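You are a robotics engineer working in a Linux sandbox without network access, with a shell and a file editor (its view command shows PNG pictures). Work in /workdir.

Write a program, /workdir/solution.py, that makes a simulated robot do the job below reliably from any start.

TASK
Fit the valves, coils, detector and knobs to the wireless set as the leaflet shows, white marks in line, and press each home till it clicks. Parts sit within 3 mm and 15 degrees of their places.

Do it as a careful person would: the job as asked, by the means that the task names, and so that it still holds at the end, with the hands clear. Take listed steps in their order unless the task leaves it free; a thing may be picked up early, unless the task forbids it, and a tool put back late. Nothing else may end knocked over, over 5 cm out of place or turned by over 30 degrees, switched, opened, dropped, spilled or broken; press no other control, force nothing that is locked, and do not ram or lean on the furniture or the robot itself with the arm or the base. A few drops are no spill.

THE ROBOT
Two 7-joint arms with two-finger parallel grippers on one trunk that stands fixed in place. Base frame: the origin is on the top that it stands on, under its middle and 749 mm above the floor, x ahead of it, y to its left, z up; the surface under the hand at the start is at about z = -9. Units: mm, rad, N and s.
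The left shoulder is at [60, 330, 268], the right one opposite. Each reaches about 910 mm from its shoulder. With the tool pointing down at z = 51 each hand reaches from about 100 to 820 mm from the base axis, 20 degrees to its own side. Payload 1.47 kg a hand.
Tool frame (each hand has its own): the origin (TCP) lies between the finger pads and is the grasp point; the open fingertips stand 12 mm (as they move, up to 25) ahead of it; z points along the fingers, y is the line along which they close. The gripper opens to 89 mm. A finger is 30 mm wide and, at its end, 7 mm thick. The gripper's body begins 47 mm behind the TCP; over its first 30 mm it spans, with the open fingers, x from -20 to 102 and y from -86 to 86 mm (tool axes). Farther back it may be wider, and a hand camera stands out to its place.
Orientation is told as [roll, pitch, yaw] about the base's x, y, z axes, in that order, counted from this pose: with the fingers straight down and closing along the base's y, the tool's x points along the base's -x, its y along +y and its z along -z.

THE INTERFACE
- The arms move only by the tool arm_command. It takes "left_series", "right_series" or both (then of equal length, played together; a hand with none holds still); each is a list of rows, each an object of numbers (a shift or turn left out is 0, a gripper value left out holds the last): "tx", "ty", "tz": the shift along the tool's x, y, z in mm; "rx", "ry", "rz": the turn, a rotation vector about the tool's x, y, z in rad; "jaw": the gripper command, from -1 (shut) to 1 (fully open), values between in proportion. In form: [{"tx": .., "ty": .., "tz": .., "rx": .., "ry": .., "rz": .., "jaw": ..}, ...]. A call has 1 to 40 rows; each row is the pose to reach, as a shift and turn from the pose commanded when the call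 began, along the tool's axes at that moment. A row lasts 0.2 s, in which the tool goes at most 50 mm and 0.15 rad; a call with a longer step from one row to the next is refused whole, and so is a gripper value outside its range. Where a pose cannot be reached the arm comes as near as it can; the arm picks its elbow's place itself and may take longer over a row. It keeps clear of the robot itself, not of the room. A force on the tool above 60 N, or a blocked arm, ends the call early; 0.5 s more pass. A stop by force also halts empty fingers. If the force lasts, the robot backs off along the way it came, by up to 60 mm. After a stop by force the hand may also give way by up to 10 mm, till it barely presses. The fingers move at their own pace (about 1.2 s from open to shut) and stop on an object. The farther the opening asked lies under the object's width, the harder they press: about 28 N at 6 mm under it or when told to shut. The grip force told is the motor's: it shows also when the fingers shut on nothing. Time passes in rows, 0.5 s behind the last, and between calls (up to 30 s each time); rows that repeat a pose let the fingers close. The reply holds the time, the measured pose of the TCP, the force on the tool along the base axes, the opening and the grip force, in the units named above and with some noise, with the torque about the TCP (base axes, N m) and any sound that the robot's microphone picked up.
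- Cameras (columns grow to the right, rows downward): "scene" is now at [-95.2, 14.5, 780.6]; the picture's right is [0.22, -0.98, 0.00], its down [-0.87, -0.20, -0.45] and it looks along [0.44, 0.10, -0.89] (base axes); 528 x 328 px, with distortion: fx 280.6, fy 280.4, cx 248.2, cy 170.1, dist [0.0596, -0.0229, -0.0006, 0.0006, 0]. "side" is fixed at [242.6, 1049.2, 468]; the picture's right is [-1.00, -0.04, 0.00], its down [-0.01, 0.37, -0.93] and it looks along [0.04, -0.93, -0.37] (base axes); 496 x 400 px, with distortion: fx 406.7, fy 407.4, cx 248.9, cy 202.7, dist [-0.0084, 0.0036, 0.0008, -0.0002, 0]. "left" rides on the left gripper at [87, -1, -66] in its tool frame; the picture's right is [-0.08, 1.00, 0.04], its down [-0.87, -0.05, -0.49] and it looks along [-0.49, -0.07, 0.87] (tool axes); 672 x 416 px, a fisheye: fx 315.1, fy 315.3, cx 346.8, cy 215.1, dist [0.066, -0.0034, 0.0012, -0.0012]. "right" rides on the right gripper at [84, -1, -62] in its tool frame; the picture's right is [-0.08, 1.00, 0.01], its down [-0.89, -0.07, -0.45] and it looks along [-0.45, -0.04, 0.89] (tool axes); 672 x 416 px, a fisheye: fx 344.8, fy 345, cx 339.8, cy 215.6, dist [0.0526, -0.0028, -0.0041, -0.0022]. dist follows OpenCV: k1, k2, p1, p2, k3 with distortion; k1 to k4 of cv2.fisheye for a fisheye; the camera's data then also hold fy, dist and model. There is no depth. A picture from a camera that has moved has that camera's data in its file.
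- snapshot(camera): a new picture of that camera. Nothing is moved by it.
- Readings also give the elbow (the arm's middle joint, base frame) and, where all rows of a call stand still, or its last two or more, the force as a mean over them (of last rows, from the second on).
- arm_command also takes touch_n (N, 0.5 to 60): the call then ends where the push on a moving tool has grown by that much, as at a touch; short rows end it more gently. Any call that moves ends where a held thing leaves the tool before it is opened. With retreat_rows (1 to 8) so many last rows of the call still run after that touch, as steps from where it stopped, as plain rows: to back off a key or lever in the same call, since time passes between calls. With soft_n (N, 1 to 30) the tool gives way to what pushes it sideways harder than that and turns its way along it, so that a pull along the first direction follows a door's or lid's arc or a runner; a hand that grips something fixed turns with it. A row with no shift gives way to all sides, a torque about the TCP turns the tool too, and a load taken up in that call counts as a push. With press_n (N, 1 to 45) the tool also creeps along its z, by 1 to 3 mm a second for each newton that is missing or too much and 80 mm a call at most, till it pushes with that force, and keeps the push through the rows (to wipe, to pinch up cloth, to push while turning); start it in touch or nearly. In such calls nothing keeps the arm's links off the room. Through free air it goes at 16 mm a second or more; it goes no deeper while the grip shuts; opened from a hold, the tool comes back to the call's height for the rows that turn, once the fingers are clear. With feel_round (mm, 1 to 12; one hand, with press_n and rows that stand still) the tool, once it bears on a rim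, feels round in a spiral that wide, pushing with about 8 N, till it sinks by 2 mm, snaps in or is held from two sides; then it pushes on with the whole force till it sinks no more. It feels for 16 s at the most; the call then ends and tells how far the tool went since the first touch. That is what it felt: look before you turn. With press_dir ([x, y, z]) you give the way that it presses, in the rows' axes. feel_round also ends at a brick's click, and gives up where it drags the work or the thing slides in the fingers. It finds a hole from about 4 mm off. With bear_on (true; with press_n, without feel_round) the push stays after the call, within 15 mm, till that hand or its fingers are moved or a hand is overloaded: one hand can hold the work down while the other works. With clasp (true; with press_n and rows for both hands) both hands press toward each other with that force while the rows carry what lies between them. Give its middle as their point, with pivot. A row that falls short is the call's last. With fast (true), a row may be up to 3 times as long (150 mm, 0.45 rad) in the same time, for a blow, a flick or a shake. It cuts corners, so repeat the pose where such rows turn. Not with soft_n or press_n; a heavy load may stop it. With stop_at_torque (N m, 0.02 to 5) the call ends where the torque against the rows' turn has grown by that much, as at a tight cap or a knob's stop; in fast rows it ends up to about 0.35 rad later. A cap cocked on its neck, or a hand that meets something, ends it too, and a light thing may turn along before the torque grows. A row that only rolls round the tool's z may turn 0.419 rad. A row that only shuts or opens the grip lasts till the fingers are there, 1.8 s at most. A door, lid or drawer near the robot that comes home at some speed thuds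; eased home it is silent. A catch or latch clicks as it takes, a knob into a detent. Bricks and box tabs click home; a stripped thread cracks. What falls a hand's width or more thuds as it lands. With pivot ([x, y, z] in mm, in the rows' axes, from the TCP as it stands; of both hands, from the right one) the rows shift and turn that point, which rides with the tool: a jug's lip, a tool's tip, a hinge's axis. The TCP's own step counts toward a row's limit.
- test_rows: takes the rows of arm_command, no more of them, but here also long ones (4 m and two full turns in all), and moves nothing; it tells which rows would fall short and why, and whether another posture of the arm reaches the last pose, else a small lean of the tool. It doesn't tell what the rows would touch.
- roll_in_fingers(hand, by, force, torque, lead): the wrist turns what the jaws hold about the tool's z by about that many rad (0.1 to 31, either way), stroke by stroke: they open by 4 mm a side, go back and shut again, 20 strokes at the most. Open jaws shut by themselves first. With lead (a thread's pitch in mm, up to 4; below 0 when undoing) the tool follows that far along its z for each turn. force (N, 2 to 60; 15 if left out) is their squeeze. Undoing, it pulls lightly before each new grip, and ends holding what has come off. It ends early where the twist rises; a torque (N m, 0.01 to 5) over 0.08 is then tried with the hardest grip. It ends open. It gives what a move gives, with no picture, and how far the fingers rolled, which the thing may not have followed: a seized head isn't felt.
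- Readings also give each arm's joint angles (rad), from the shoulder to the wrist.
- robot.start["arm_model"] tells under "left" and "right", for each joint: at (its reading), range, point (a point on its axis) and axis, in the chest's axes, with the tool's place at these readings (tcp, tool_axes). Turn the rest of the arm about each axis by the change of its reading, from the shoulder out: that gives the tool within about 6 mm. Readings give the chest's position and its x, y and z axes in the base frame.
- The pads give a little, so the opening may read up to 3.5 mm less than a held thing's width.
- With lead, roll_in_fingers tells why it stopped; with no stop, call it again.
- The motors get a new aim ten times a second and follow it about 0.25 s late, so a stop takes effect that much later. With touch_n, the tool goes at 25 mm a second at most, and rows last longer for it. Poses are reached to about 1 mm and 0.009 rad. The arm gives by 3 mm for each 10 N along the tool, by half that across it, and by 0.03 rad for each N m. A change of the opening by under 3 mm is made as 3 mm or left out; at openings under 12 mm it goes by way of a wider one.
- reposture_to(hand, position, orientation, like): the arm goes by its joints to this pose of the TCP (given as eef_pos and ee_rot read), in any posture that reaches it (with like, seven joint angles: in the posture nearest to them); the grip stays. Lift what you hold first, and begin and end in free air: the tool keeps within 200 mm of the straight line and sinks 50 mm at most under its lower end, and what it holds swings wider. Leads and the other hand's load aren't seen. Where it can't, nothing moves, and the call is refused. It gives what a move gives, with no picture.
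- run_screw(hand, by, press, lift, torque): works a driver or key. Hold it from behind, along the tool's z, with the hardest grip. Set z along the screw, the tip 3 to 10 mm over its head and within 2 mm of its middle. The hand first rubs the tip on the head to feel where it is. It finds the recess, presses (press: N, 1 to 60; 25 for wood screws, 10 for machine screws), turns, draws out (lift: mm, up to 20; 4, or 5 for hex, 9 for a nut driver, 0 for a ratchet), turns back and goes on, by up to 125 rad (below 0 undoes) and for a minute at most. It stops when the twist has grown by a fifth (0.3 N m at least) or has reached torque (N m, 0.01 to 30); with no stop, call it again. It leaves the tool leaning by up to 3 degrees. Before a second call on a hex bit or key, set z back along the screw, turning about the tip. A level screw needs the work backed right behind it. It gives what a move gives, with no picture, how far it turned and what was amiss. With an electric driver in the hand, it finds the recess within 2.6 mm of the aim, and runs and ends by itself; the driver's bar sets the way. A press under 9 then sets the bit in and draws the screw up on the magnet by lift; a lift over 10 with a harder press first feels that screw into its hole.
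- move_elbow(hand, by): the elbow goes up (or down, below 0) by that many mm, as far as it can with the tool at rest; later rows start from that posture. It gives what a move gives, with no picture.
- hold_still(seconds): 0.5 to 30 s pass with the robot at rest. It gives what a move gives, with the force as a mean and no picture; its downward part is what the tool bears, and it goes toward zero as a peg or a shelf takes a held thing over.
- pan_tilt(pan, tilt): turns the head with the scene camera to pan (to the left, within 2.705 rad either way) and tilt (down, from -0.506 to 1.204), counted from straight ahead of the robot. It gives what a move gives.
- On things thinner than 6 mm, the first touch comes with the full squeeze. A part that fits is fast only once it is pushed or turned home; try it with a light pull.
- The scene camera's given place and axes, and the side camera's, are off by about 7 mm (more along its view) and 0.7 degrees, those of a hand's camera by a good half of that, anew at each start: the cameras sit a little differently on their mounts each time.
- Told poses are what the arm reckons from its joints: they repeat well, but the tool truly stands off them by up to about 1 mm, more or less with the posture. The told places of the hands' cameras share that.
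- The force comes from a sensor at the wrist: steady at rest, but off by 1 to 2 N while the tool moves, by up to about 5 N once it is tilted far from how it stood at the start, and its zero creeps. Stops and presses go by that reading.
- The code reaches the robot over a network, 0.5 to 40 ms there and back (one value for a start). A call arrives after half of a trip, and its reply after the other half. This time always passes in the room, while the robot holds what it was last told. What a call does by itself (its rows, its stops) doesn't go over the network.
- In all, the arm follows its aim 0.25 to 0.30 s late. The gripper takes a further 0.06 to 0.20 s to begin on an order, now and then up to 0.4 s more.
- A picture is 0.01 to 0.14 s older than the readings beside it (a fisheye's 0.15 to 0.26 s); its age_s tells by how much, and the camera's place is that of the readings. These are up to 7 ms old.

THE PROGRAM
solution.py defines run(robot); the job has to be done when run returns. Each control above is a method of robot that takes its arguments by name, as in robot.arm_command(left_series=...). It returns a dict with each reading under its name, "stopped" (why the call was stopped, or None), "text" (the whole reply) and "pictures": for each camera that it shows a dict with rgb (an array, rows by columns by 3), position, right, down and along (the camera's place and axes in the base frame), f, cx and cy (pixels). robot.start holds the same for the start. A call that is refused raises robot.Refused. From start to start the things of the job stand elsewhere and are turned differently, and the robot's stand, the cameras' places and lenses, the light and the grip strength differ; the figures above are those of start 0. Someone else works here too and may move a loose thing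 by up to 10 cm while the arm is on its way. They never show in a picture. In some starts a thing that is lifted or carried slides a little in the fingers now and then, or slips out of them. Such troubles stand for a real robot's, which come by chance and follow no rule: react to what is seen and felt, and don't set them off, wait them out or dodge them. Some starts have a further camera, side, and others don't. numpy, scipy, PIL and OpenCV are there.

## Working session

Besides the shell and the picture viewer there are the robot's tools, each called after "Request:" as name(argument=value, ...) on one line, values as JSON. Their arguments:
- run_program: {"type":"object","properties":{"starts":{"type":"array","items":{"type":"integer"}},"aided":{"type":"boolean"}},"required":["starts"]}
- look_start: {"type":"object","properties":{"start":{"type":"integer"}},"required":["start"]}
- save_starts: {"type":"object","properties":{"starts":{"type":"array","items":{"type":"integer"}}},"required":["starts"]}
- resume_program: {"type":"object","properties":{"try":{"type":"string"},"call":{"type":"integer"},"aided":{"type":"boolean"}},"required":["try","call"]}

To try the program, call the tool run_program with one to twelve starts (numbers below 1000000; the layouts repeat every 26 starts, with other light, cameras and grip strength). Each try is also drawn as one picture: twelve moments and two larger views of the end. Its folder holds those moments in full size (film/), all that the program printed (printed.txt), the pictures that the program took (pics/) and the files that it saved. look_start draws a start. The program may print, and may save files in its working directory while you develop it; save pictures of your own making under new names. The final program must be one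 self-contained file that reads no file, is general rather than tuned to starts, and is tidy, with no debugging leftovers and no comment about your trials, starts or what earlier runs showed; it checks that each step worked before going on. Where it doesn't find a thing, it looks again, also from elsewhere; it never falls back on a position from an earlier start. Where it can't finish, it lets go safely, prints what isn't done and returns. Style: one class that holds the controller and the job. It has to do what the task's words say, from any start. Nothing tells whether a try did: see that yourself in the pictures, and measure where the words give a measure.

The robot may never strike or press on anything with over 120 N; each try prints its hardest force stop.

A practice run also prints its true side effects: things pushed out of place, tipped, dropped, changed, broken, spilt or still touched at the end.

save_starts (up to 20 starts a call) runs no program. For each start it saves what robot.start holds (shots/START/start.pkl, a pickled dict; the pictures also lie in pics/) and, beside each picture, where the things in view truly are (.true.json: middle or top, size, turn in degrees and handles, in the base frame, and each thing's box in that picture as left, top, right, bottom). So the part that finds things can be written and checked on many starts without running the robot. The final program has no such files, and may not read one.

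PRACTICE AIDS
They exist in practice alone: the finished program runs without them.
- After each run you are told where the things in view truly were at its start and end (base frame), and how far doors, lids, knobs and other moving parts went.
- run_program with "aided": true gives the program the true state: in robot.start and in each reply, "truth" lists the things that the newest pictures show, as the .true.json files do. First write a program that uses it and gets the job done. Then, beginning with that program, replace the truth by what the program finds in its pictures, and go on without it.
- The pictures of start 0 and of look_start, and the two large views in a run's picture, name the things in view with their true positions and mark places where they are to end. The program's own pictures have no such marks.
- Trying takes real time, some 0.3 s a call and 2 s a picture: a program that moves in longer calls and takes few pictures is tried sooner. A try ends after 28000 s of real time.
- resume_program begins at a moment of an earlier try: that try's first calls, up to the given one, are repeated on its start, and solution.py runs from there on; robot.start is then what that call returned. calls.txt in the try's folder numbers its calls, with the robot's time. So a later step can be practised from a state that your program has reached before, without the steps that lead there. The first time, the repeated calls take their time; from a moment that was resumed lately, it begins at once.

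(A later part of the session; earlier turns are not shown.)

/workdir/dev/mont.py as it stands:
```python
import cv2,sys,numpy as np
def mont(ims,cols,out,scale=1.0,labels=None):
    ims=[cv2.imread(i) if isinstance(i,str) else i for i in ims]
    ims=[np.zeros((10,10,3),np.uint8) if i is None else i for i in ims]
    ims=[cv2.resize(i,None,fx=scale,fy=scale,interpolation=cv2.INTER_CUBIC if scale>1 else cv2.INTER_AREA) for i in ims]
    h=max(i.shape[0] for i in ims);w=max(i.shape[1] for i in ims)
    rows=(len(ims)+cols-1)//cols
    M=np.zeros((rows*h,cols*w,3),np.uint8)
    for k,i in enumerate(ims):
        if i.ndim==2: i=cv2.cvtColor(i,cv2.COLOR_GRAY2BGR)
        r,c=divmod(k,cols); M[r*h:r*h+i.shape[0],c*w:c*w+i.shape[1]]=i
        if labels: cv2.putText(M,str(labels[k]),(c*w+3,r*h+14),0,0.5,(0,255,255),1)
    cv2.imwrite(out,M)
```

```bash
cd /workdir; cat src/f_look.py src/g_plan.py
```

```text
    # ------------------------------------------------------------ finding things

    def calibrate(self, views, deck, scale, reaches):
        """Takes over the deck's pose, the scale and the cameras' mounts if the views bear them out."""
        mounts, deck, scale, share = calibrate(views, self.mount, deck, scale, reaches)
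        if share > 0.6:
            self.mount, self.deck, self.scale = mounts, deck, scale
            self.table = deck[2, 3] - DECK_HEIGHT * scale
        for view in views:
            view.camera = view.tool @ self.mount[view.hand]
        return share > 0.6

    def find_set(self):
        plan = floor_plan(self.views, (0, -750), (950, 750), next(self.floors()), 5, above=70)
        poses = shift((self.table + DECK_HEIGHT) * Z) @ turn(np.outer(circle(90), Z))
        found = [(score, pose, scale) for scale in (0.96, 1.04)
                 for score, pose in itertools.islice(matches(plan, scaled(set_model(), scale), poses), 10)]
        found.sort(key=lambda match: -match[0])
        return any(self.calibrate(self.views, pose @ turn(flip * Z), scale, (10, 8, 6, 4, 3, 2))
                   for flip in (0, np.pi) for _, pose, scale in found)

    def fixed_furniture(self):
        """The set with what stands out of its deck, and the leaflet."""
        shapes = [box(-DECK_HEIGHT / 2 * Z, (350, 180, DECK_HEIGHT))]
        shapes += [piece.points for piece in set_model() if piece.faces is not None]
        shapes += [lathe([(3, 0), (3, 14.3)], at, sides=6) for at in (*DIALS, SMALL_SHAFT)]
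        found = [obstacle("set", apply(self.deck, self.scale * shape)) for shape in shapes]
        leaflet = leaflet_shape(shared_features(self.views), self.table)
        return found + ([] if leaflet is None else [obstacle("leaflet", leaflet)])

    def sightings(self, thing, plans, close_views=()):
        """Where some plans show a thing, as (belief up to 1, pose), checked in each spot's best views."""
        floor, covers = plans[0].floor, plans[0].covers
        guesses, found = [], []
        if thing.pose is not None and -5 < apply(thing.pose, thing.hull)[:, 2].min() - floor.height < 35:
            guesses.append((plans[0], 0.55, thing.pose))
        rests, count = thing.rests + thing.astray * thing.edgewise, 4 if len(plans[0].views) == 1 else 10
        if floor.name == "set":
            rests, count = [poses[i:i + 3] for poses in rests for i in range(0, len(poses), 3)], 2
        for poses in rests:
            poses = shift(floor.height * Z) @ poses
            height = apply(poses[0], thing.model[0].points)[:, 2].max()
            plan = min(plans, key=lambda plan: abs(plan.points[0, 0, 2] - height))
            likely = ((plan, score, pose) for score, pose in matches(plan, thing.model, poses)
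                      if not self.in_block(thing, pose))
            guesses += itertools.islice(likely, count)
        for plan, score, pose in guesses:
            spot = norm(plan.points - apply(pose, thing.middle)).argmin()
            best = np.argsort(-plan.worth.reshape(len(plan.views), -1)[:, spot])[:4]
            views = close_views or [plan.views[i] for i in best]
            if close_views:
                pose, share = settle_askew(views, thing, pose, floor, covers)
            else:
                pose, share = settle(views, thing.model, pose, covers)
            middle = apply(pose, thing.middle)
            if (all(distance_to(cover.faces, middle) > 0 for cover in covers)
                    and has_colour(views, thing.model[0], pose) and not self.in_block(thing, pose)):
                found.append((score * share, pose))
                thing.dbg2 = getattr(thing, 'dbg2', []) + [(score, share, pose)]  # DEV
        return found

    def floors(self):
        """What a part may lie on: the table top and the deck."""
        yield Record(name="table", height=self.table, sides=self.top, tone=np.zeros(3))
        sides = faces_of(apply(self.deck, self.scale * box(0, np.array([326, 156, 1])))[:, :2])
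        yield Record(name="set", height=self.deck[2, 3], sides=sides, tone=np.array(TONES["deck"]))

    def find_all(self, things, covers):
        """Gives each thing the place in the survey that shows it best and is not taken."""
        plans = [floor_plan(self.views, (-60, -820), (1020, 820), next(self.floors()), pitch, covers, above)
                 for pitch, above in ((3, 15), (4, 75))]
        found = [(belief, thing, pose) for thing in things
                 for belief, pose in self.sightings(thing, plans)]
        for belief, thing, pose in sorted(found, key=lambda sighting: -sighting[0]):
            thing.dbg = getattr(thing, 'dbg', []) + [(belief, apply(pose, thing.middle), self.taken(thing, pose))]  # DEV
            if belief > 0.2 and thing.pose is None and not self.taken(thing, pose):
                thing.pose = pose
        self.plan = plans[0]

    def look(self, hand):
        """A new view from where the hand is, once it has come to rest."""
        self.call("hold_still", seconds=0.5)
        picture = self.picture(hand)
        tool = camera_pose(picture) @ inverse(self.told_mount[hand])
        self.aim[hand] = tool
        view = make_view(picture, hand, tool, self.opening(hand), self.mount[hand])
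        if self.plan:
            pixels = project(view, self.plan.points[::3, ::3])
            bare = (self.plan.seen & (norm(self.plan.tones) < 0.1))[::3, ::3] & in_frame(view, pixels)
            bare &= sample(uncovered(view, self.furniture, 3), pixels) > 0.9
            if bare.any():
                view.cast = np.median(tone(sample(view.rgb, pixels))[bare], 0)
        return view

    def look_at(self, hands, target, ways, distance, rolls=circle(8)):
        """A view of a target along the handiest of some ways, or None if no hand gets there."""
        for _ in range(3):
            options = [(cost, hand, posture) for hand in hands for cost, posture
                       in zip(*self.viewpoints(hand, target, ways, distance, rolls))]
            cost, hand, posture = min(options, key=lambda option: option[0])
            if np.isinf(cost):
                distance += 50
                continue
            try:
                self.travel(hand, posture)
            except RuntimeError:
                continue
            return self.look(hand)
        return None

    def survey(self, offset=(0, 0, 0)):
        """Takes new views of the whole table."""
        views = []
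        for hand in HANDS:
            foot = self.arms[hand].points[0] * (1, 1, 0)
            for x, y, roll in SURVEY:
                target = np.array([x, y * SIDE[hand], 0.0]) + offset
                eye = foot + unit(target - foot) * np.clip(norm(target - foot), 300, 640) + 440 * Z
                eye[0] = max(eye[0], 190)
                for turns in ([0], [-30, 30, -60, 60]):
                    rolls = SIDE[hand] * deg(roll + np.array(turns))
                    views.append(self.look_at([hand], target, [target - eye], norm(target - eye), rolls))
                    if views[-1]:
                        break
        if not any(views):
            raise RuntimeError("no hand can look round")
        self.views = [view for view in views if view]
        even_out(self.views)

    def views_of_set(self, hands):
        views = [self.look_at([hand], self.deck[:3, 3], 0.6 * heading(side + deg([-30, 0, 30])) - Z, 250)
                 for hand in hands for side in circle(3)]
        return [view for view in views if view]

    def take_stock(self):
        """Finds the table, the set, the leaflet, the wooden blocks and the parts."""
        self.furniture = [obstacle("unknown", box(900 * X, (1400, 2400, 570)))]
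        for hand in HANDS:
            self.rise(hand, max(350 - self.tool(hand)[2, 3], 0))
        for offset in (0, 0, 0), (60, 60, 0), (-40, -80, 0):
            self.survey(offset)
            self.top = table_top(plan_view(self.views, (-50, -900), (1150, 900), self.table, 10))
            if self.find_set():
                break
        else:
            raise RuntimeError("the set is nowhere to be seen")
        self.furniture = self.fixed_furniture()
        self.views += self.views_of_set(HANDS[::-1])
        self.calibrate(self.views, self.deck, self.scale, (5, 3, 2, 2))
        even_out(self.views)
        self.furniture = self.fixed_furniture()
        for block in make_blocks(self.scale):
            self.find_all([block], self.covers() + self.furniture[-1:])
            if block.pose is not None:
                self.furniture.append(obstacle("block", apply(block.pose, block.hull)))
        self.parts = make_parts(self.scale)
        self.find_all(self.parts, self.covers())

    def covers(self):
        """What may hide a loose part."""
        fitted = [obstacle(part.name, apply(part.pose, part.hull)) for part in self.parts if part.fitted]
        plates = [obstacle("plate", box(arm.points[0] * (1, 1, 0) - 10 * Z, (168, 124, 20)))
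                  for arm in self.arms.values()]
        return (trunk_obstacles(self.arms, self.reading["head pan, tilt"][0]) + plates + fitted
                + [thing for thing in self.furniture if thing.name in ("set", "leaflet")])

    def in_block(self, thing, pose):
        """Whether a thing would lie inside a wooden block, whose holes look much like knobs."""
        return any(distance_to(block.faces, apply(pose, thing.middle) - 3 * Z) < 0
                   for block in self.furniture if block.name == "block")

    def taken(self, thing, pose):
        """Whether another part is known to lie where this thing seems to."""
        return any(norm(apply(part.pose, part.middle) - apply(pose, thing.middle)) < 25
                   for part in self.parts if part.pose is not None and part is not thing)

    def ranked(self, part, sightings, near, radius):
        """Sightings of a part, best first; doubtful are those far off or where the fingers missed it."""
        found = []
        for belief, pose in sightings:
            middle = apply(pose, part.middle)
            doubt = 0.25 * norm(middle - near) / radius
            doubt += (0.1 if part.astray else 0.01) * times_missed(part, middle)
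            if not self.taken(part, pose):
                found.append((belief - doubt, pose))
        print("spot", part.name, [(round(b, 2), round(norm(apply(p, part.middle) - near)), round(p[2, 2], 2)) for b, p in sorted(found, key=lambda s: -s[0])[:3]])  # DEV
        return sorted(found, key=lambda sighting: -sighting[0])

    def check_neighbours(self, part, near, plan):
        """Finds the other loose parts round a place anew, since they may have been moved."""
        for other in self.parts:
            if other is part or other.pose is None or other.fitted:
                continue
            was = apply(other.pose, other.middle)
            if norm(was - near) < 120:
                found = self.ranked(other, self.sightings(other, [plan]), was, 250)
                if found and found[0][0] > 0.45:
                    other.pose = found[0][1]

    def spot(self, part, distance, radius, least):
        """Looks from two sides at where a part is thought to be; gives the poses that the views bear out."""
        near, part.views = apply(part.pose, part.middle), []
        for slopes in (0.1, 0.45), (0.45, 0.8):
            slopes = (0.75,) if part.kind == "valve" and stands(part) else slopes
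            ways = unit(np.vstack([slope * heading(circle(6)) - Z for slope in slopes]))
            for view in part.views:
                ways = ways[ways @ unit(near - view.camera[:3, 3]) < 0.88]
            part.views += filter(None, [self.look_at(HANDS, near, ways, distance)])
        if not part.views:
            return []
        plans = [floor_plan(part.views[:1], near - radius, near + radius, floor, 2.5, self.covers())
                 for floor in itertools.islice(self.floors(), 1 + part.astray)]
        self.check_neighbours(part, near, plans[0])
        found = [sighting for plan in plans for sighting in self.sightings(part, [plan], part.views)]
        least -= 0.06 * part.astray
        return [pose for belief, pose in self.ranked(part, found, near, radius) if belief > least]

    def leads(self, part):
        """Yields poses in which a part may lie: as last known, round there, anywhere on the table."""
        if part.pose is not None:
            yield part.pose
            yield from self.spot(part, 330, 300, 0.12)[:2]
        for _ in range(2):
            part.pose = None
            self.survey(self.random.uniform(-50, 50, 3) * (1, 1, 0))
            self.find_all([other for other in self.parts if other.pose is None], self.covers())
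            if part.pose is not None:
                yield part.pose
            if part.astray:
                yield from self.deck @ shift(np.outer((-90, 90), X)) @ part.rests[0][0]

    def locate(self, part):
        """Finds a part anew from close by."""
        for lead in self.leads(part):
            part.pose = lead
            found = self.spot(part, 210, 170, 0.25)
            if found:
                part.pose = found[0]
                print("located", off(part, part.pose))  # DEV
                return
        part.pose = None
        raise LookupError("it is nowhere to be seen")

    def read_mark(self, part):
        """Turns an upright part's pose to where its white mark is, looking from more sides if need be."""
        target = apply(part.pose, 20 * Z)
        first = target - part.views[0].camera[:3, 3]
        for side in deg([180, 90, 270, 0, 135, 225, 315, 45, 0]) + np.arctan2(first[1], first[0]):
            angle, plainness = mark_angle(part.views, part, part.pose, self.scale)
            print("mark", np.degrees(angle), plainness)  # DEV
            if plainness > 0.2:
                part.pose = part.pose @ turn(angle * Z)
                return
            ways = np.vstack([slope * heading(side + deg([-12, 12])) - Z for slope in (0.85, 0.6)])
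            view = self.look_at(HANDS, target, ways, 190)
            if view:
                self.confirm(part, view)
        raise RuntimeError("its white mark is not to be seen")

    def find_foot(self, part):
        """Tells the two ends of the small knob apart by the hole in its foot."""
        ends = [part.pose, part.pose @ turn(np.pi * X, part.middle)]
        for _ in range(2):
            for view, (pose, other) in itertools.product(part.views, (ends, ends[::-1])):
                if unit((pose - view.camera)[:3, 3]) @ pose[:3, 2] > 0.45:
                    part.pose = pose if shows_hole(view, pose) else other
                    return
            ways = np.outer((-1, -0.7, 0.7, 1), part.pose[:3, 2]) - Z
            part.views += filter(None, [self.look_at(HANDS, apply(part.pose, part.middle), ways, 190)])

    def confirm(self, part, view):
        """Checks that a part still lies where it did, and measures its pose more closely."""
        covers = self.covers()
        pose, share = settle([view], part.model, part.pose, covers)
        print("confirm", share, apart(pose, part.pose, part.middle))  # DEV
        if share < 0.35 or apart(pose, part.pose, part.middle)[0] > 10:
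            part.missed_at.append(apply(part.pose, part.middle))
            raise RuntimeError("it is no longer where it was")
        part.views.append(view)
        both, common = settle(part.views, part.model, part.pose, covers)
        if common > share - 0.2:
            pose = fit([view], part.model, both, (1, 1, 0.02, 5e-4, 5e-4, 0.02), (5, 3, 3), covers)[0]
        else:
            part.views = [view]
        print("  both", common, apart(pose, both, part.middle), "low", apply(pose, part.hull)[:, 2].min() - self.table, pose[2, :3], off(part, pose))  # DEV
        part.pose = pose

    def fit_set(self, views):
        """The deck's pose as some views show it past the held part, and the share that fits."""
        covers = [thing for thing in self.covers() if thing.name != "set"]
        covers += [obstacle("load", apply(view.tool @ self.held.grip, self.held.part.hull)) for view in views]
        model = scaled(set_model(), self.scale)
        close_by = (3, 3, 0.05, 1e-5, 1e-5, 0.01), (5, 3, 2)
        farther = (9, 9, 0.05, 1e-5, 1e-5, 0.04), (27, 18, 18, 12, 12, 8, 5, 3, 2)
        found = [fit(views, model, self.deck, *search, covers, least=50) for search in (close_by, farther)]
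        return max(found, key=lambda pair: pair[1])

    def follow_set(self, view):
        """Measures how the set has shifted; if the view leaves that in doubt, looks at it from all round."""
        before, (deck, share) = self.deck, self.fit_set([view])
        in_doubt = not self.set_checked and share < (0.62 if apart(deck, before)[0] > 2.5 else 0.45)
        if in_doubt:
            deck, share = self.fit_set(self.views_of_set([view.hand]) or [view])
            self.set_checked = True
        if share > 0.62:
            self.deck = deck
        elif in_doubt:
            self.survey()
            self.find_set()
        print("deck", share, (deck - before)[:3, 3], "DOUBT" * bool(in_doubt))  # DEV
        change = self.deck @ inverse(before)
        self.furniture = [obstacle("set", apply(change, thing.points)) if thing.name == "set" else thing
                          for thing in self.furniture]
        for part in self.parts:
            if part.fitted:
                part.pose = change @ part.pose
        if in_doubt:
            raise RuntimeError("the set had to be measured anew")
        return change


    # ------------------------------------------------------------ planning a transfer

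    def margin(self):
        """The least room for the fingers: a grip is chosen with some to spare for how it turns out."""
        return -1.0 if self.held else 1.5

    def grip_costs(self, hand, part, poses, grips, above):
        """Costs and postures (poses by grips) for holding a part at each pose by each grip."""
        tools = (poses[:, None] @ grips).reshape(-1, 4, 4)
        balls = self.balls_for(hand, part)
        cost, postures = np.full(len(tools), np.inf), np.zeros((len(tools), 7))
        level = (abs(tools[:, 2, 1]) < 0.52) & (tools[:, 2, 2] < 0.1)
        cost[level], postures[level] = self.reach(hand, tools[level], balls, self.obstacles(hand, part),
                                                  above, self.margin())
        cost += 12 * tools[:, 2, 1] ** 2
        return cost.reshape(len(poses), len(grips)), postures.reshape(len(poses), len(grips), 7)

    def seats(self, part):
        """The poses in which a part is rightly fitted."""
        count = 1 if part.marked else 4 if part.kind == "knob" else 2
        return self.deck @ part.seat @ turn(np.outer(circle(count), Z))

    def seat_costs(self, hand, part, grips):
        """As grip_costs, for pressing a part home: best from straight above, with its mark in view."""
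        cost, postures = self.grip_costs(hand, part, self.seats(part), grips, part.entry + LIFT)
        cost += 3.3 * np.clip(np.arccos(np.clip(-grips[:, 2, 2], -1, 1)) - 0.15, 0, 2)
        if part.kind == "valve":
            cost += 1.5 * (1 + grips[:, 1, 0])
        if part.kind == "knob":
            cost += 4 * (grips[:, 2, 2] > -0.5)
        return cost, postures

    def room(self, part, points):
        """How far points lie from the table's edge and from everything but the part."""
        gaps = [distance_to(thing.faces, points) for thing in self.obstacles("left", part)]
        return np.min(gaps + [-40 - distance_to(self.top, points[..., :2])], 0)

    def free_spots(self, part, count=12):
        """Bare places on the table, near the part and its seat but spread out, and their costs."""
        known = np.concatenate([thing.points for thing in self.obstacles("left") if thing.low[2] < 30])
        places = self.plan.points[::8, ::8].reshape(-1, 3)
        mottled = np.uint8(~self.plan.seen | (norm(self.plan.tones) > 0.25))
        bare = cv2.distanceTransform(1 - mottled, cv2.DIST_L2, 3)[::8, ::8].ravel() * self.plan.pitch
        among = 50 - distance_to(faces_of(known[:, :2]), places[:, :2])
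        room = np.min([bare, among, self.room(part, places)], 0)
        detour = norm(places - part.pose[:3, 3]) + norm(places - self.seats(part)[0, :3, 3])
        cramped = np.clip([110 - room, 0.6 * (260 - places[:, 0])], 0, None).sum(0)
        cost = np.where(room > 45, detour / 500 + cramped / 40, np.inf)
        spots, left = [], cost.copy()
        while len(spots) < count and np.isfinite(left.min()):
            spots.append(left.argmin())
            left[norm(places - places[spots[-1]]) < 90] = np.inf
        return places[spots] * (1, 1, 0) + self.table * Z, cost[spots]

    def onward_costs(self, part, poses, worst=18.0):
        """For poses in which a part rests alike, roughly the cost of bringing it from each to its seat."""
        usual, lying = part.grip_kinds[0], poses[0, 2, 2] < 0.9
        onward, tools = np.full(len(poses), worst), poses[0] @ usual.poses
        for hand in HANDS:
            clear = self.hand_cost(tools, self.balls_for(hand, part), [], 1.5) == 0
            fitting = clear & (abs(tools[:, 2, 1]) < 0.14)
            grips = usual.poses[fitting]
            seating = 11 + 5 * np.maximum(grips[:, 2, 2], -0.7)
            if not (part.marked and lying):
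                seating = np.minimum(seating + 4, self.seat_costs(hand, part, grips)[0].min(0))
            seating += usual.cost[fitting]
            few = varied(grips, seating)
            taking = self.grip_costs(hand, part, poses, grips[few], LIFT)[0]
            onward = np.minimum(onward, (taking + seating[few]).min(1, initial=np.inf))
        return onward

    def stopovers(self, part):
        """For each way to put a part down, the poses in which to do so and the costs of going on."""
        spots, spot_cost = self.free_spots(part)
        places = (shift(spots)[:, None] @ turn(np.outer(circle(8), Z))).reshape(-1, 4, 4)
        for (rest, *_), tilt in itertools.zip_longest(part.rests, part.rocks):
            if apply(rest, part.hull)[:, 2].min() > 1 or rest[2, 2] < -0.9 < part.pose[2, 2]:
                continue
            onward = self.onward_costs(part, places @ rest).reshape(-1, 8)
            if part.marked and rest[2, 2] > 0.9:
                onward[:] = onward.mean(1, keepdims=True)
            cost = (onward + spot_cost[:, None]).ravel() + 2 + 3 * part.moves
            yield places @ rest, cost
            if tilt:
                yield places @ resting(part.hull, tilt, [0]), cost + 2

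    def drags(self, part, rolls):
        """The best moves along the table that bring a part nearer or into the open."""
        hull = apply(part.pose, part.hull)
        angle, length = grid(circle(32), (30, 60, 100, 150, 220)).T
        moves = length[:, None] * heading(angle + np.arctan2(*part.pose[1::-1, 2]))
        swept = np.array([self.room(part, hull + share * moves[:, None]).min(1)
                          for share in np.linspace(0, 1, 12)])
        outward = min((hull.mean(0) - arm.points[0] for arm in self.arms.values()), key=norm)
        stretch = np.maximum(norm(outward + moves), 720)
        cost = (stretch - np.minimum(swept[-1], 90) + (0.3 + rolls * abs(np.sin(angle))) * length) / 40
        unhindered = swept.min(0) > np.minimum(swept[0], 4) - 2
        free = np.flatnonzero(unhindered & (stretch < max(norm(outward), 800)))
        if not len(free) or hull[:, 2].max() > self.table + 55:
            return []
        cost = cost[free] + self.onward_costs(part, shift(moves[free]) @ part.pose, worst=28.0)
        return moves[free[np.argsort(cost)[:48]]]

    def holds_on(self, part):
        """For each hand, the grips by which it can take a part (or holds it), their costs and postures."""
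        if self.held:
            hand = self.held.hand
            return [(hand, inverse(self.held.grip)[None], np.zeros(1), self.posture(hand)[None])]
        found = []
        for hand in HANDS:
            (cost,), (postures,) = self.grip_costs(hand, part, part.pose[None], part.grips.poses, LIFT)
            good = np.isfinite(cost)
            if good.any():
                found.append((hand, part.grips.poses[good], (cost + part.grips.cost)[good], postures[good]))
        return found

    def plan_transfer(self, part):
        """The best way to bring a part to its seat, or else to a spot from which that can be done."""
        def consider(hand, grips, taking, starts, goals, cost, postures, final):
            cost = cost + taking + 0.1 * abs(postures - starts).max(2)
            if cost.size:
                goal, grip = np.unravel_index(cost.argmin(), cost.shape)
                plans.append(Record(cost=cost.min(), taking=taking[grip], hand=hand, grip=grips[grip],
                                    goal=goals[goal] @ (np.eye(4) if final else squaring(grips)[grip]),
                                    over_part=starts[grip], over_goal=postures[goal, grip], final=final))
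                plans[-1].dbg = round(np.degrees(np.arccos(-grips[grip][2, 2].clip(-1, 1)))), round(float(taking[grip]), 1)  # DEV

        holds, plans = self.holds_on(part), [Record(cost=np.inf, taking=np.inf)]
        if stands(part) or not part.marked:
            for hold in holds:
                cost, postures = self.seat_costs(hold[0], part, hold[1])
                consider(*hold, self.seats(part), cost + 3 * max(part.misses - 1, 0) ** 2, postures, True)
        if holds and min(plan.cost for plan in plans) > 6:
            stopovers = self.stopovers(part)
            for (goals, onward), (hand, grips, taking, starts) in itertools.product(stopovers, holds):
                squared = squaring(grips) @ grips
                tools = goals[0] @ squared
                laying = self.hand_cost(tools, self.balls_for(hand, part), [], self.margin())
                laying += 6 * np.clip(tools[:, 2, 2] + 0.7, 0, 1) ** 2
                few = varied(squared, taking + laying)
                cost, postures = self.grip_costs(hand, part, goals, squared[few], LIFT)
                cost += onward[:, None] + laying[few]
                consider(hand, grips[few], taking[few], starts[few], goals, cost, postures, False)
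        return min(plans, key=lambda plan: plan.cost)
```

```bash
cd /workdir; ls runs | tail -30; ls runs/033_*442*; cat runs/033_*442*/printed.txt; cat runs/033_*444*/printed.txt; cat dev/data.py; cat dev/x_res.py; cat dev/x_run.py
```

```text
027_start429
027_start430
028_start417
028_start419
028_start427
028_start431
028_start432
028_start433
028_start434
028_start435
028_start436
028_start437
028_start438
028_start439
029_start431
030_start431
031_start431
032_start431
033_start442
033_start443
033_start444
033_start445
033_start446
033_start447
033_start448
033_start449
033_start450
033_start451
033_start452
033_start453
calls.txt
film
film.png
pics
printed.txt
solution.py
The crystal detector is not fitted: it is nowhere to be seen.
The small knob is not fitted: no hand can take it where it lies.
import pickle,glob,sys,time,os
from core import *
from mont import mont
np.set_printoptions(precision=2,suppress=True,linewidth=200)
SURVEYS=sorted(glob.glob('/workdir/runs/009_*')+glob.glob('/workdir/runs/010_*'),key=lambda r:r[-3:])
def calls(run):
    f=open(run+'/calls.pk','rb')
    while True:
        try: yield pickle.load(f)
        except Exception: return
def tool_of(r,h):
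    P=shift(r[h+'_eef_pos']); P[:3,:3]=Rotation.from_euler('xyz',r[h+'_ee_rot']).as_matrix(); return P@FINGERS_DOWN
def load(run):
    V=[];T={};mount={}
    for i,(n,kw,r) in enumerate(calls(run)):
        if n=='tag': V[-1].tag=r; continue
        if not isinstance(r,dict): continue
        if n=='start': start=r
        for t in r.get('truth') or []:
            k=t['name']
            if k=='tuning knob' and k in T and norm(np.subtract(T[k]['centre'],t['centre']))>25: k+='2'
            T[k]=t
        if 'left_eef_pos' in r: last=r
        if n=='snapshot' and kw['camera'] in HANDS:
            h=kw['camera']; p=dict(r['pictures'][h]); p['rgb']=cv2.imdecode(p['rgb'],1); t=tool_of(last,h)
            mount.setdefault(h,inverse(t)@camera_pose(p))
            v=make_view(p,h,camera_pose(p)@inverse(mount[h]),last[h+'_gripper_width'],mount[h]); v.tag=None; v.n=i; v.reading=last; V.append(v)
    return Record(views=V,truth=T,mount=mount,start=start)
def untone(t,gain=1):
    return np.clip(np.exp(t@np.linalg.inv(TONE_AXES).T)*gain-10,0,255).astype(np.uint8)[...,::-1]
def true_pose(t): return shift(t['centre'])@turn(deg(t['yaw'])*Z)@turn(deg(t['tilt'])*X)
def true_deck(T):
    t=T['wireless set']; s=t['size'][0]/350
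    return shift([*t['centre'][:2],t['foot_top_z'][0]+66.3*s])@turn(deg(t['yaw'])*Z),s
def overlay(v,items,z=2,crop=True,obstacles=(),reach=3):
    im=cv2.resize(np.clip(v.rgb,0,255).astype(np.uint8)[...,::-1],None,fx=z,fy=z,interpolation=cv2.INTER_CUBIC); U=[]
    for model,pose in items:
        e=edges(v,model,pose,reach,obstacles); u=project(v,e.points); U.append(u)
        for p,g,c in zip(u,e.gaps,e.clear): cv2.circle(im,tuple(np.round((p+.5)*z-.5).astype(int)),1,(0,255,0) if c>.5 and abs(g)<1.2 else (0,0,255),-1)
    U=np.concatenate(U[:1] if crop==1 else U)
    if crop and len(U):
        lo=np.maximum(U.min(0)-25,0).astype(int)*z; hi=(U.max(0)+25).astype(int)*z; im=im[lo[1]:hi[1],lo[0]:hi[0]]
    return im
def loadcal(run):
    D=load(run); D.mounts,D.deck,D.scale,D.top=pickle.load(open(run+'/cal.pk','rb'))
    for v in D.views: v.camera=v.tool@D.mounts[v.hand]
    D.survey=[v for v in D.views if v.tag=='survey']; even_out(D.survey); D.table=D.deck[2,3]-DECK_HEIGHT*D.scale
    return D
from multiprocessing import Pool
cv2.setNumThreads(1)
def offline_job(D):
    st=dict(D.start); R=Record(start=st,snapshot=lambda camera:st); j=WirelessSetJob(R); j.views=[v for v in D.views if v.tag=='survey']; return j
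def cal_job(run,tags=(None,'survey','set')):
    D=load(run); j=offline_job(D); j.mount,j.deck,j.scale,j.top=pickle.load(open(run+'/cal.pk','rb')); j.table=j.deck[2,3]-DECK_HEIGHT*j.scale
    for v in D.views: v.camera=v.tool@j.mount[v.hand]
    j.views=[v for v in D.views if v.tag in tags]; even_out(j.views); j.parts=make_parts(j.scale)
    if not os.path.exists(run+'/furn.pk'): pickle.dump(j.fixed_furniture(),open(run+'/furn.pk','wb'))
    j.furniture=pickle.load(open(run+'/furn.pk','rb'))
    return D,j
import core; core.say=print; core.dump=core.keep=core.off=lambda *a:None
def true_parts(D,j):
    for p,k in zip(j.parts,['tuning knob','tuning knob2']+[p.name for p in j.parts[2:]]):
        p.pose=true_pose(D.truth[k])@shift(-p.middle); p.pose[2,3]+=j.table-apply(p.pose,p.hull)[:,2].min()
    j.furniture+=[obstacle('block',apply(true_pose(t),box(0,np.array(t['size'])))) for k,t in D.truth.items() if 'block' in k]
def dumps(run):
    f=open(run+'/dump.pk','rb')
    while True:
        try: yield pickle.load(f)
        except Exception: return
def rundir(s): return sorted(glob.glob(f'/workdir/runs/{s}' if '_' in str(s) else f'/workdir/runs/*_start{s}'))[-1]
def restore(run,n,at=None):
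    """job as it was at the last keep before call n, with the readings of call `at` (default n)"""
    run=rundir(run); k=[d for d in dumps(run) if d[0]=='keep' and d[1]<=n][-1]; last=None
    for i,(nm,kw,r) in enumerate(calls(run)):
        if i==0: st=r
        if isinstance(r,dict) and 'left_eef_pos' in r: last=r
        if i>=(at or n): break
    j=WirelessSetJob(Record(start=st,snapshot=lambda camera:st)); s=dict(k[3]); P=s.pop('parts'); j.__dict__.update(s); j.reading=last
    j.parts=make_parts(j.scale)
    for p,q in zip(j.parts,P): p.__dict__.update(q)
    return j,j.parts[k[2]]
def view_at(run,n,j):
    for i,(nm,kw,r) in enumerate(calls(rundir(run))):
        if isinstance(r,dict) and 'left_eef_pos' in r: last=r
        if i==n:
            h=kw['camera']; p=dict(r['pictures'][h]); p['rgb']=cv2.imdecode(p['rgb'],1)
            v=make_view(p,h,camera_pose(p)@inverse(j.told_mount[h]),last[h+'_gripper_width'],j.mount[h]); v.truth=r.get('truth'); return v
def nearest(j,hand,q,b=None):
    a=j.arms[hand]; b=j.balls_now(hand) if b is None else b; T,pl,ax=forward(a,np.array(q)[None]); m,r,_=link_balls(pl,ax)
    M=np.r_[apply(T[0],b[:,:3]),m[0]]; R=np.r_[b[:,3],r]; o=[]
    for t in j.obstacles(hand):
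        d=distance_to(t.faces,M)-R
        if t.name==hand: d[-4:]=999
        o.append((round(float(d.min())),t.name,int(d.argmin())-len(b)))
    return sorted(o)[:3]
def survey_job(run):
    """job of a full run, with its survey views"""
    n=[d for d in dumps(rundir(run)) if d[0]=='keep'][0][1]; j,p=restore(run,n); j.views=[]
    for i,(nm,kw,r) in enumerate(calls(rundir(run))):
        if isinstance(r,dict) and 'left_eef_pos' in r: last=r
        if i>=n: break
        if nm=='snapshot' and i>2:
            h=kw['camera']; p=dict(r['pictures'][h]); p['rgb']=cv2.imdecode(p['rgb'],1)
            j.views.append(make_view(p,h,camera_pose(p)@inverse(j.told_mount[h]),last[h+'_gripper_width'],j.mount[h]))
    even_out(j.views); return j
def plan_image(j):
    pl=plan_view(j.views,(-60,-700),(900,700),j.table+10,2)
    im=np.ascontiguousarray(untone(pl.tones+tone([150,150,150]))[::-1,::-1])
    def px(p): return tuple(int(v) for v in ((700-p[1])/2,(900-p[0])/2))
    for o in j.obstacles('left'): cv2.polylines(im,[cv2.convexHull(np.array([px(p) for p in o.points]))],True,(0,255,255),1)
    return im
def state(start,n,at=None):
    r=rundir(start).split('/')[-1]; j,p=restore(r,n,at); f=f'/tmp/plan_{r}.pk'
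    if not os.path.exists(f):
        J=survey_job(r); J.find_all([],J.covers()); J.plan.views=J.plan.worth=None; pickle.dump((J.plan,plan_image(J)),open(f,'wb'))
    j.plan,j.image=pickle.load(open(f,'rb')); return j,p
def run(robot):
    global _P
    _P=Proxy(robot); j=WirelessSetJob(_P)
    try:
        j.take_stock()
        for p in j.parts[:3]: p.fitted=True; p.pose=j.deck@p.seat
        p=j.parts[3]; p.astray=True; p.pose=shift((540,386,j.table))@p.rests[0][0]
        [j.next_step(p) for _ in range(6) if not p.fitted]; say('fitted',p.fitted)
    except Exception: say(_tb.format_exc()[-900:])
def verdict(j):
    _P.snapshot(camera='scene'); T=_P.last_truth
    S=[t for t in T if t['name']=='wireless set']
    if not S: return
    s=S[0]['size'][0]/350; D=shift([*S[0]['centre'][:2],S[0]['foot_top_z'][0]+66.5*s])@turn(deg(S[0]['yaw'])*Z); o=[]; ok=True
    for p in j.parts:
        m=apply(D@p.seat,p.middle); t=min([t for t in T if t['name']==p.name],key=lambda t:norm(m-t['centre']),default=None)
        if not t: o.append('?'); continue
        a=(t['yaw']-S[0]['yaw']+180)%360-180; d=norm(m-t['centre']); ok&=d<4 and (abs(a)<13 or not p.marked)
        o.append(f'{d:.0f}'+(f'/{a:.0f}' if p.marked else ''))
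    say('VERDICT','OK' if ok else 'FAIL',*o)
def run(robot):
    global _P
    _P=Proxy(robot); j=WirelessSetJob(_P)
    try: j.run(); verdict(j)
    except Exception: say(_tb.format_exc()[-900:])
    say('real',round(_tm.time()-_P.t0),'cpu',round(_tm.process_time()))
```

View /workdir/runs/033_start442/film.png

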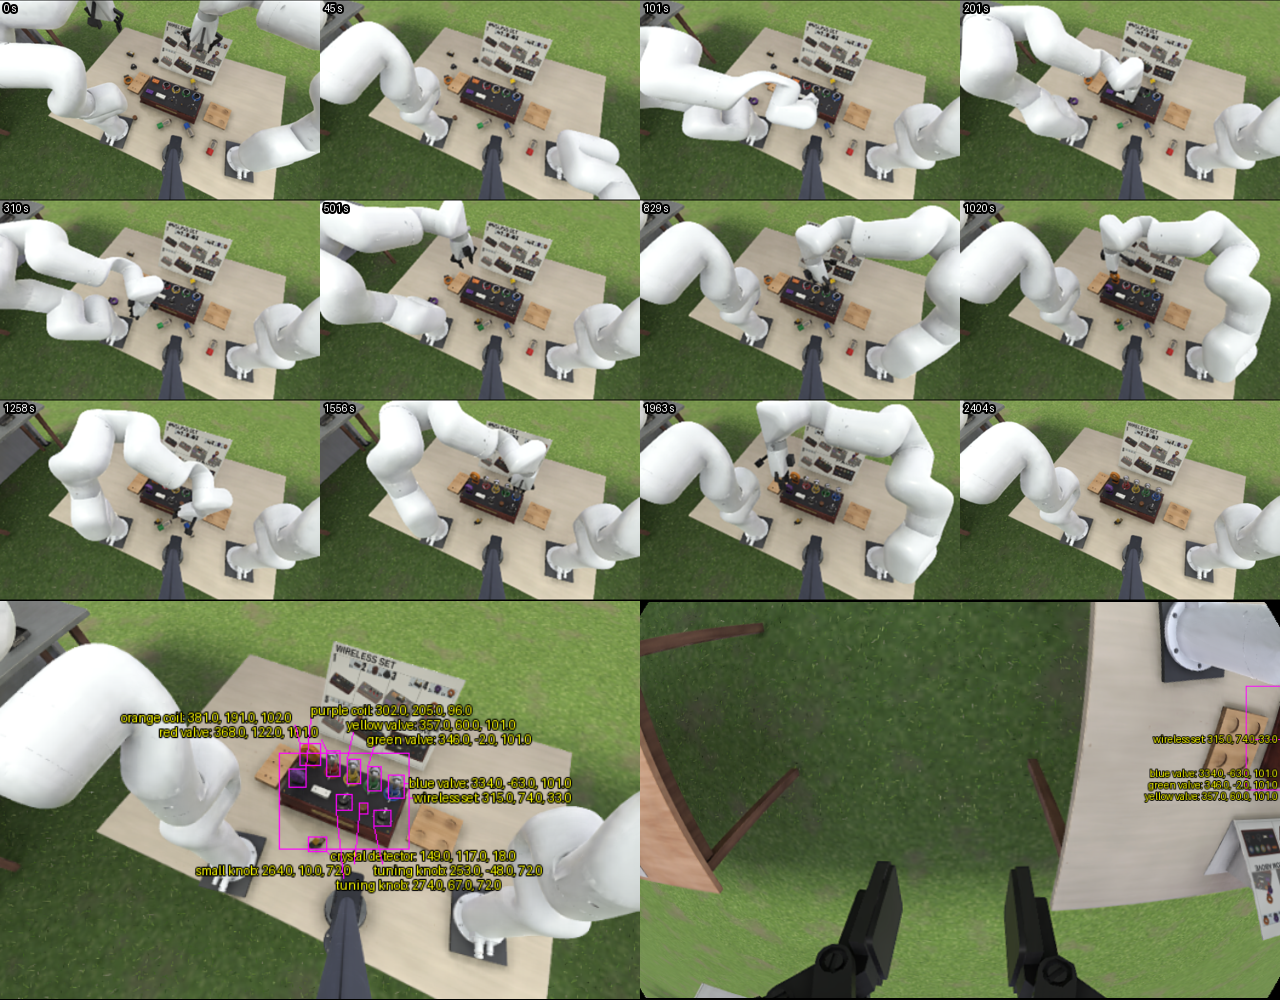

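View /workdir/runs/033_start444/film.png

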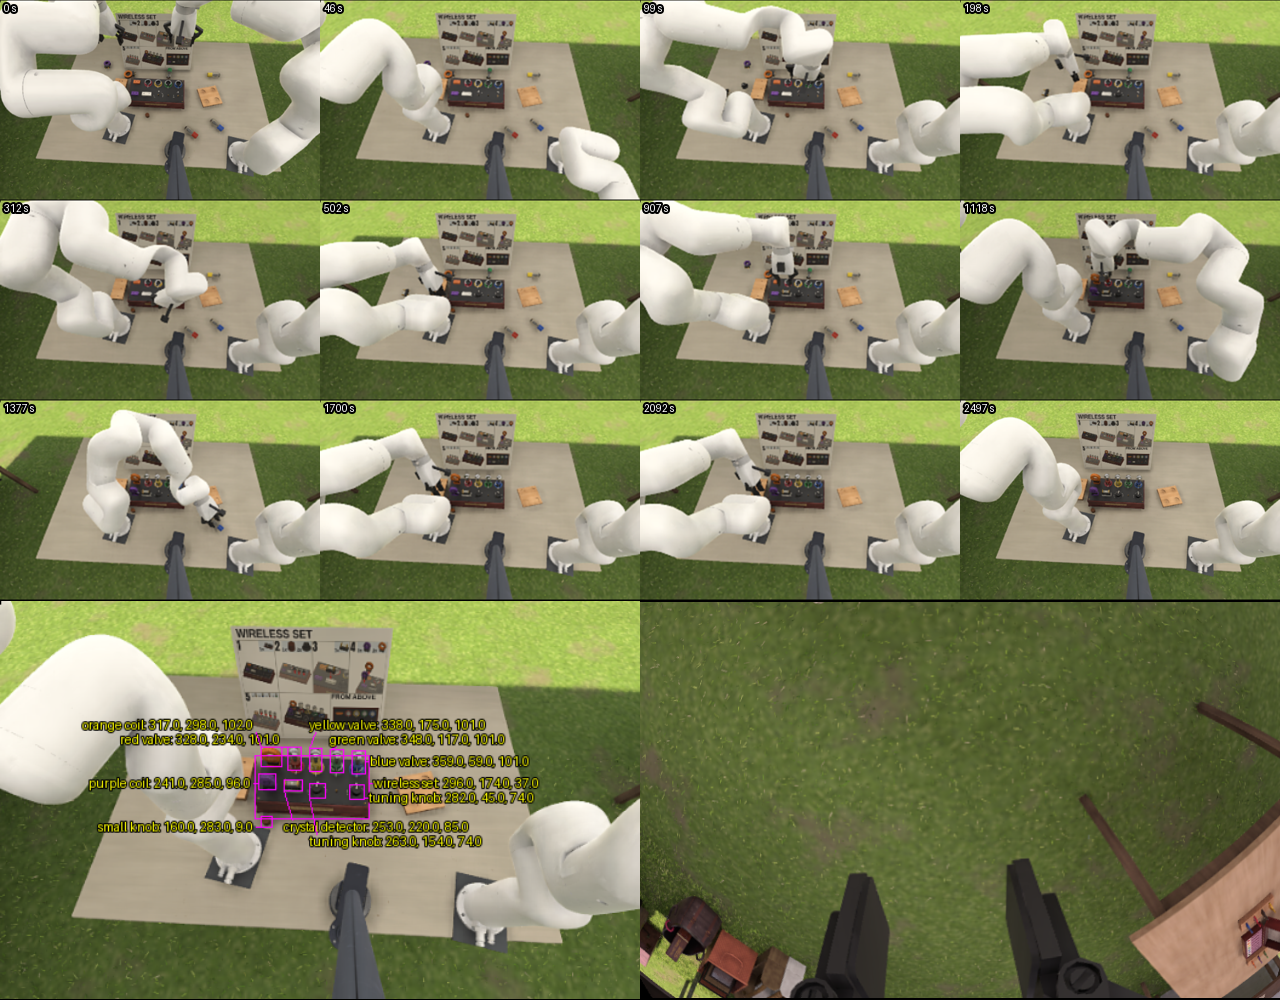

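```bash
cd /workdir; ls runs/033_start442/pics | wc -l; ls runs/033_start442/pics | head; wc runs/033_start442/calls.txt; head -20 runs/033_start442/calls.txt | cut -c1-200; ls runs/033_start442/film
```

```text
476
000_left.json
000_left.png
000_right.json
000_right.png
000_scene.json
000_scene.png
000_side.json
000_side.png
001_left.json
001_left.png
 1170  4680 28025 runs/033_start442/calls.txt
1 0.2 s snapshot
2 0.2 s snapshot
3 1.0 s arm_command
4 2.0 s arm_command
5 3.8 s reposture_to
6 6.4 s reposture_to
7 8.9 s reposture_to
8 9.9 s hold_still
9 9.9 s snapshot
10 11.7 s reposture_to
11 12.7 s hold_still
12 12.7 s snapshot
13 15.1 s reposture_to
14 16.1 s arm_command
15 17.1 s hold_still
16 17.1 s snapshot
17 18.8 s reposture_to
18 19.8 s arm_command
19 20.8 s hold_still
20 20.8 s snapshot
00_0s.png
01_45s.png
02_101s.png
03_201s.png
04_310s.png
05_501s.png
06_829s.png
07_1020s.png
08_1258s.png
09_1556s.png
10_1963s.png
11_2404s.png
```

```bash
cd /workdir; ls runs/033_start442/pics/*.png | sed 's/.*\///' | tr '\n' ' ' | cut -c1-1500; echo; cat runs/033_start442/pics/050_*.json; grep -n snapshot runs/033_start442/calls.txt | awk '{print NR": "$1,$2}' | sed -n 30,110p | tr '\n' ';'; cat dev/mont.py
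```

```text
000_left.png 000_right.png 000_scene.png 000_side.png 001_left.png 002_right.png 010_left.png 014_left.png 019_left.png 023_left.png 027_left.png 030_left.png 034_left.png 038_left.png 045_right.png 048_right.png 053_right.png 058_right.png 061_right.png 065_right.png 068_right.png 073_right.png 077_right.png 080_right.png 084_right.png 093_left.png 097_left.png 1001_right.png 1007_right.png 1012_right.png 1016_right.png 1019_right.png 101_left.png 1023_right.png 1026_right.png 1031_right.png 1038_right.png 1041_right.png 1046_right.png 1051_right.png 1058_right.png 105_left.png 1061_right.png 1064_right.png 1068_right.png 1075_right.png 1078_right.png 1084_left.png 1087_left.png 108_left.png 1090_left.png 1093_left.png 1096_left.png 1099_left.png 1102_left.png 1105_left.png 1110_right.png 1113_right.png 1116_right.png 1121_right.png 1125_right.png 1130_right.png 1133_right.png 1137_right.png 113_left.png 1142_right.png 1145_right.png 1150_right.png 1153_right.png 1156_right.png 1163_left.png 1166_left.png 1169_left.png 1172_left.png 1175_left.png 1178_left.png 1181_left.png 1186_right.png 1189_right.png 1192_right.png 1197_right.png 1201_right.png 1205_right.png 1208_right.png 120_left.png 1211_right.png 1215_right.png 1221_right.png 1225_right.png 1230_right.png 1234_right.png 1237_right.png 126_left.png 129_left.png 163_left.png 168_left.png 175_left.png 182_left.png 186_left.png 189_left.png 222_left.png 227_left.png 234_left.png 241_left.png 245_left.png 248_left.png 278

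30: 108:108 176.1;31: 138:138 212.3;32: 143:143 217.9;33: 149:149 233.4;34: 155:155 240.8;35: 159:159 244.5;36: 162:162 248.1;37: 192:192 284.6;38: 197:197 289.8;39: 203:203 302.9;40: 209:209 310.4;41: 213:213 315.6;42: 216:216 319.6;43: 244:244 355.5;44: 247:247 358.2;45: 251:251 368.9;46: 257:257 376.1;47: 261:261 382.4;48: 269:269 394.6;49: 272:272 397.2;50: 277:277 409.3;51: 283:283 416.4;52: 287:287 423.2;53: 290:290 426.9;54: 295:295 432.5;55: 298:298 434.8;56: 301:301 467.2;57: 304:304 469.6;58: 307:307 501.9;59: 310:310 504.4;60: 313:313 536.1;61: 316:316 538.6;62: 319:319 572.0;63: 322:322 575.7;64: 325:325 579.1;65: 328:328 582.7;66: 331:331 586.3;67: 334:334 590.6;68: 337:337 593.6;69: 340:340 599.0;70: 345:345 608.6;71: 348:348 611.5;72: 351:351 615.0;73: 355:355 619.2;74: 359:359 625.8;75: 363:363 631.4;76: 366:366 634.3;77: 369:369 639.2;78: 373:373 651.1;79: 376:376 654.1;80: 379:379 686.8;81: 382:382 689.4;82: 388:388 729.6;83: 391:391 733.3;84: 394:394 737.5;85: 397:397 740.5;86: 400:400 744.2;87: 403:403 749.2;88: 408:408 759.3;89: 411:411 762.5;90: 414:414 766.1;91: 417:417 769.0;92: 420:420 772.4;93: 423:423 775.4;94: 426:426 781.0;95: 430:430 793.9;96: 433:433 797.0;97: 436:436 829.7;98: 439:439 832.2;99: 445:445 870.4;100: 448:448 872.9;101: 454:454 888.7;102: 460:460 895.9;103: 469:469 915.5;104: 472:472 919.0;105: 491:491 941.5;106: 494:494 944.7;107: 498:498 957.2;108: 504:504 964.8;109: 507:507 969.4;110: 510:510 972.9;import cv2,sys,numpy as np
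def mont(ims,cols,out,scale=1.0,labels=None):
    ims=[cv2.imread(i) if isinstance(i,str) else i for i in ims]
    ims=[np.zeros((10,10,3),np.uint8) if i is None else i for i in ims]
    ims=[cv2.resize(i,None,fx=scale,fy=scale,interpolation=cv2.INTER_CUBIC if scale>1 else cv2.INTER_AREA) for i in ims]
    h=max(i.shape[0] for i in ims);w=max(i.shape[1] for i in ims)
    rows=(len(ims)+cols-1)//cols
    M=np.zeros((rows*h,cols*w,3),np.uint8)
    for k,i in enumerate(ims):
        if i.ndim==2: i=cv2.cvtColor(i,cv2.COLOR_GRAY2BGR)
        r,c=divmod(k,cols); M[r*h:r*h+i.shape[0],c*w:c*w+i.shape[1]]=i
        if labels: cv2.putText(M,str(labels[k]),(c*w+3,r*h+14),0,0.5,(0,255,255),1)
    cv2.imwrite(out,M)cat: 'runs/033_start442/pics/050_*.json': No such file or directory
```

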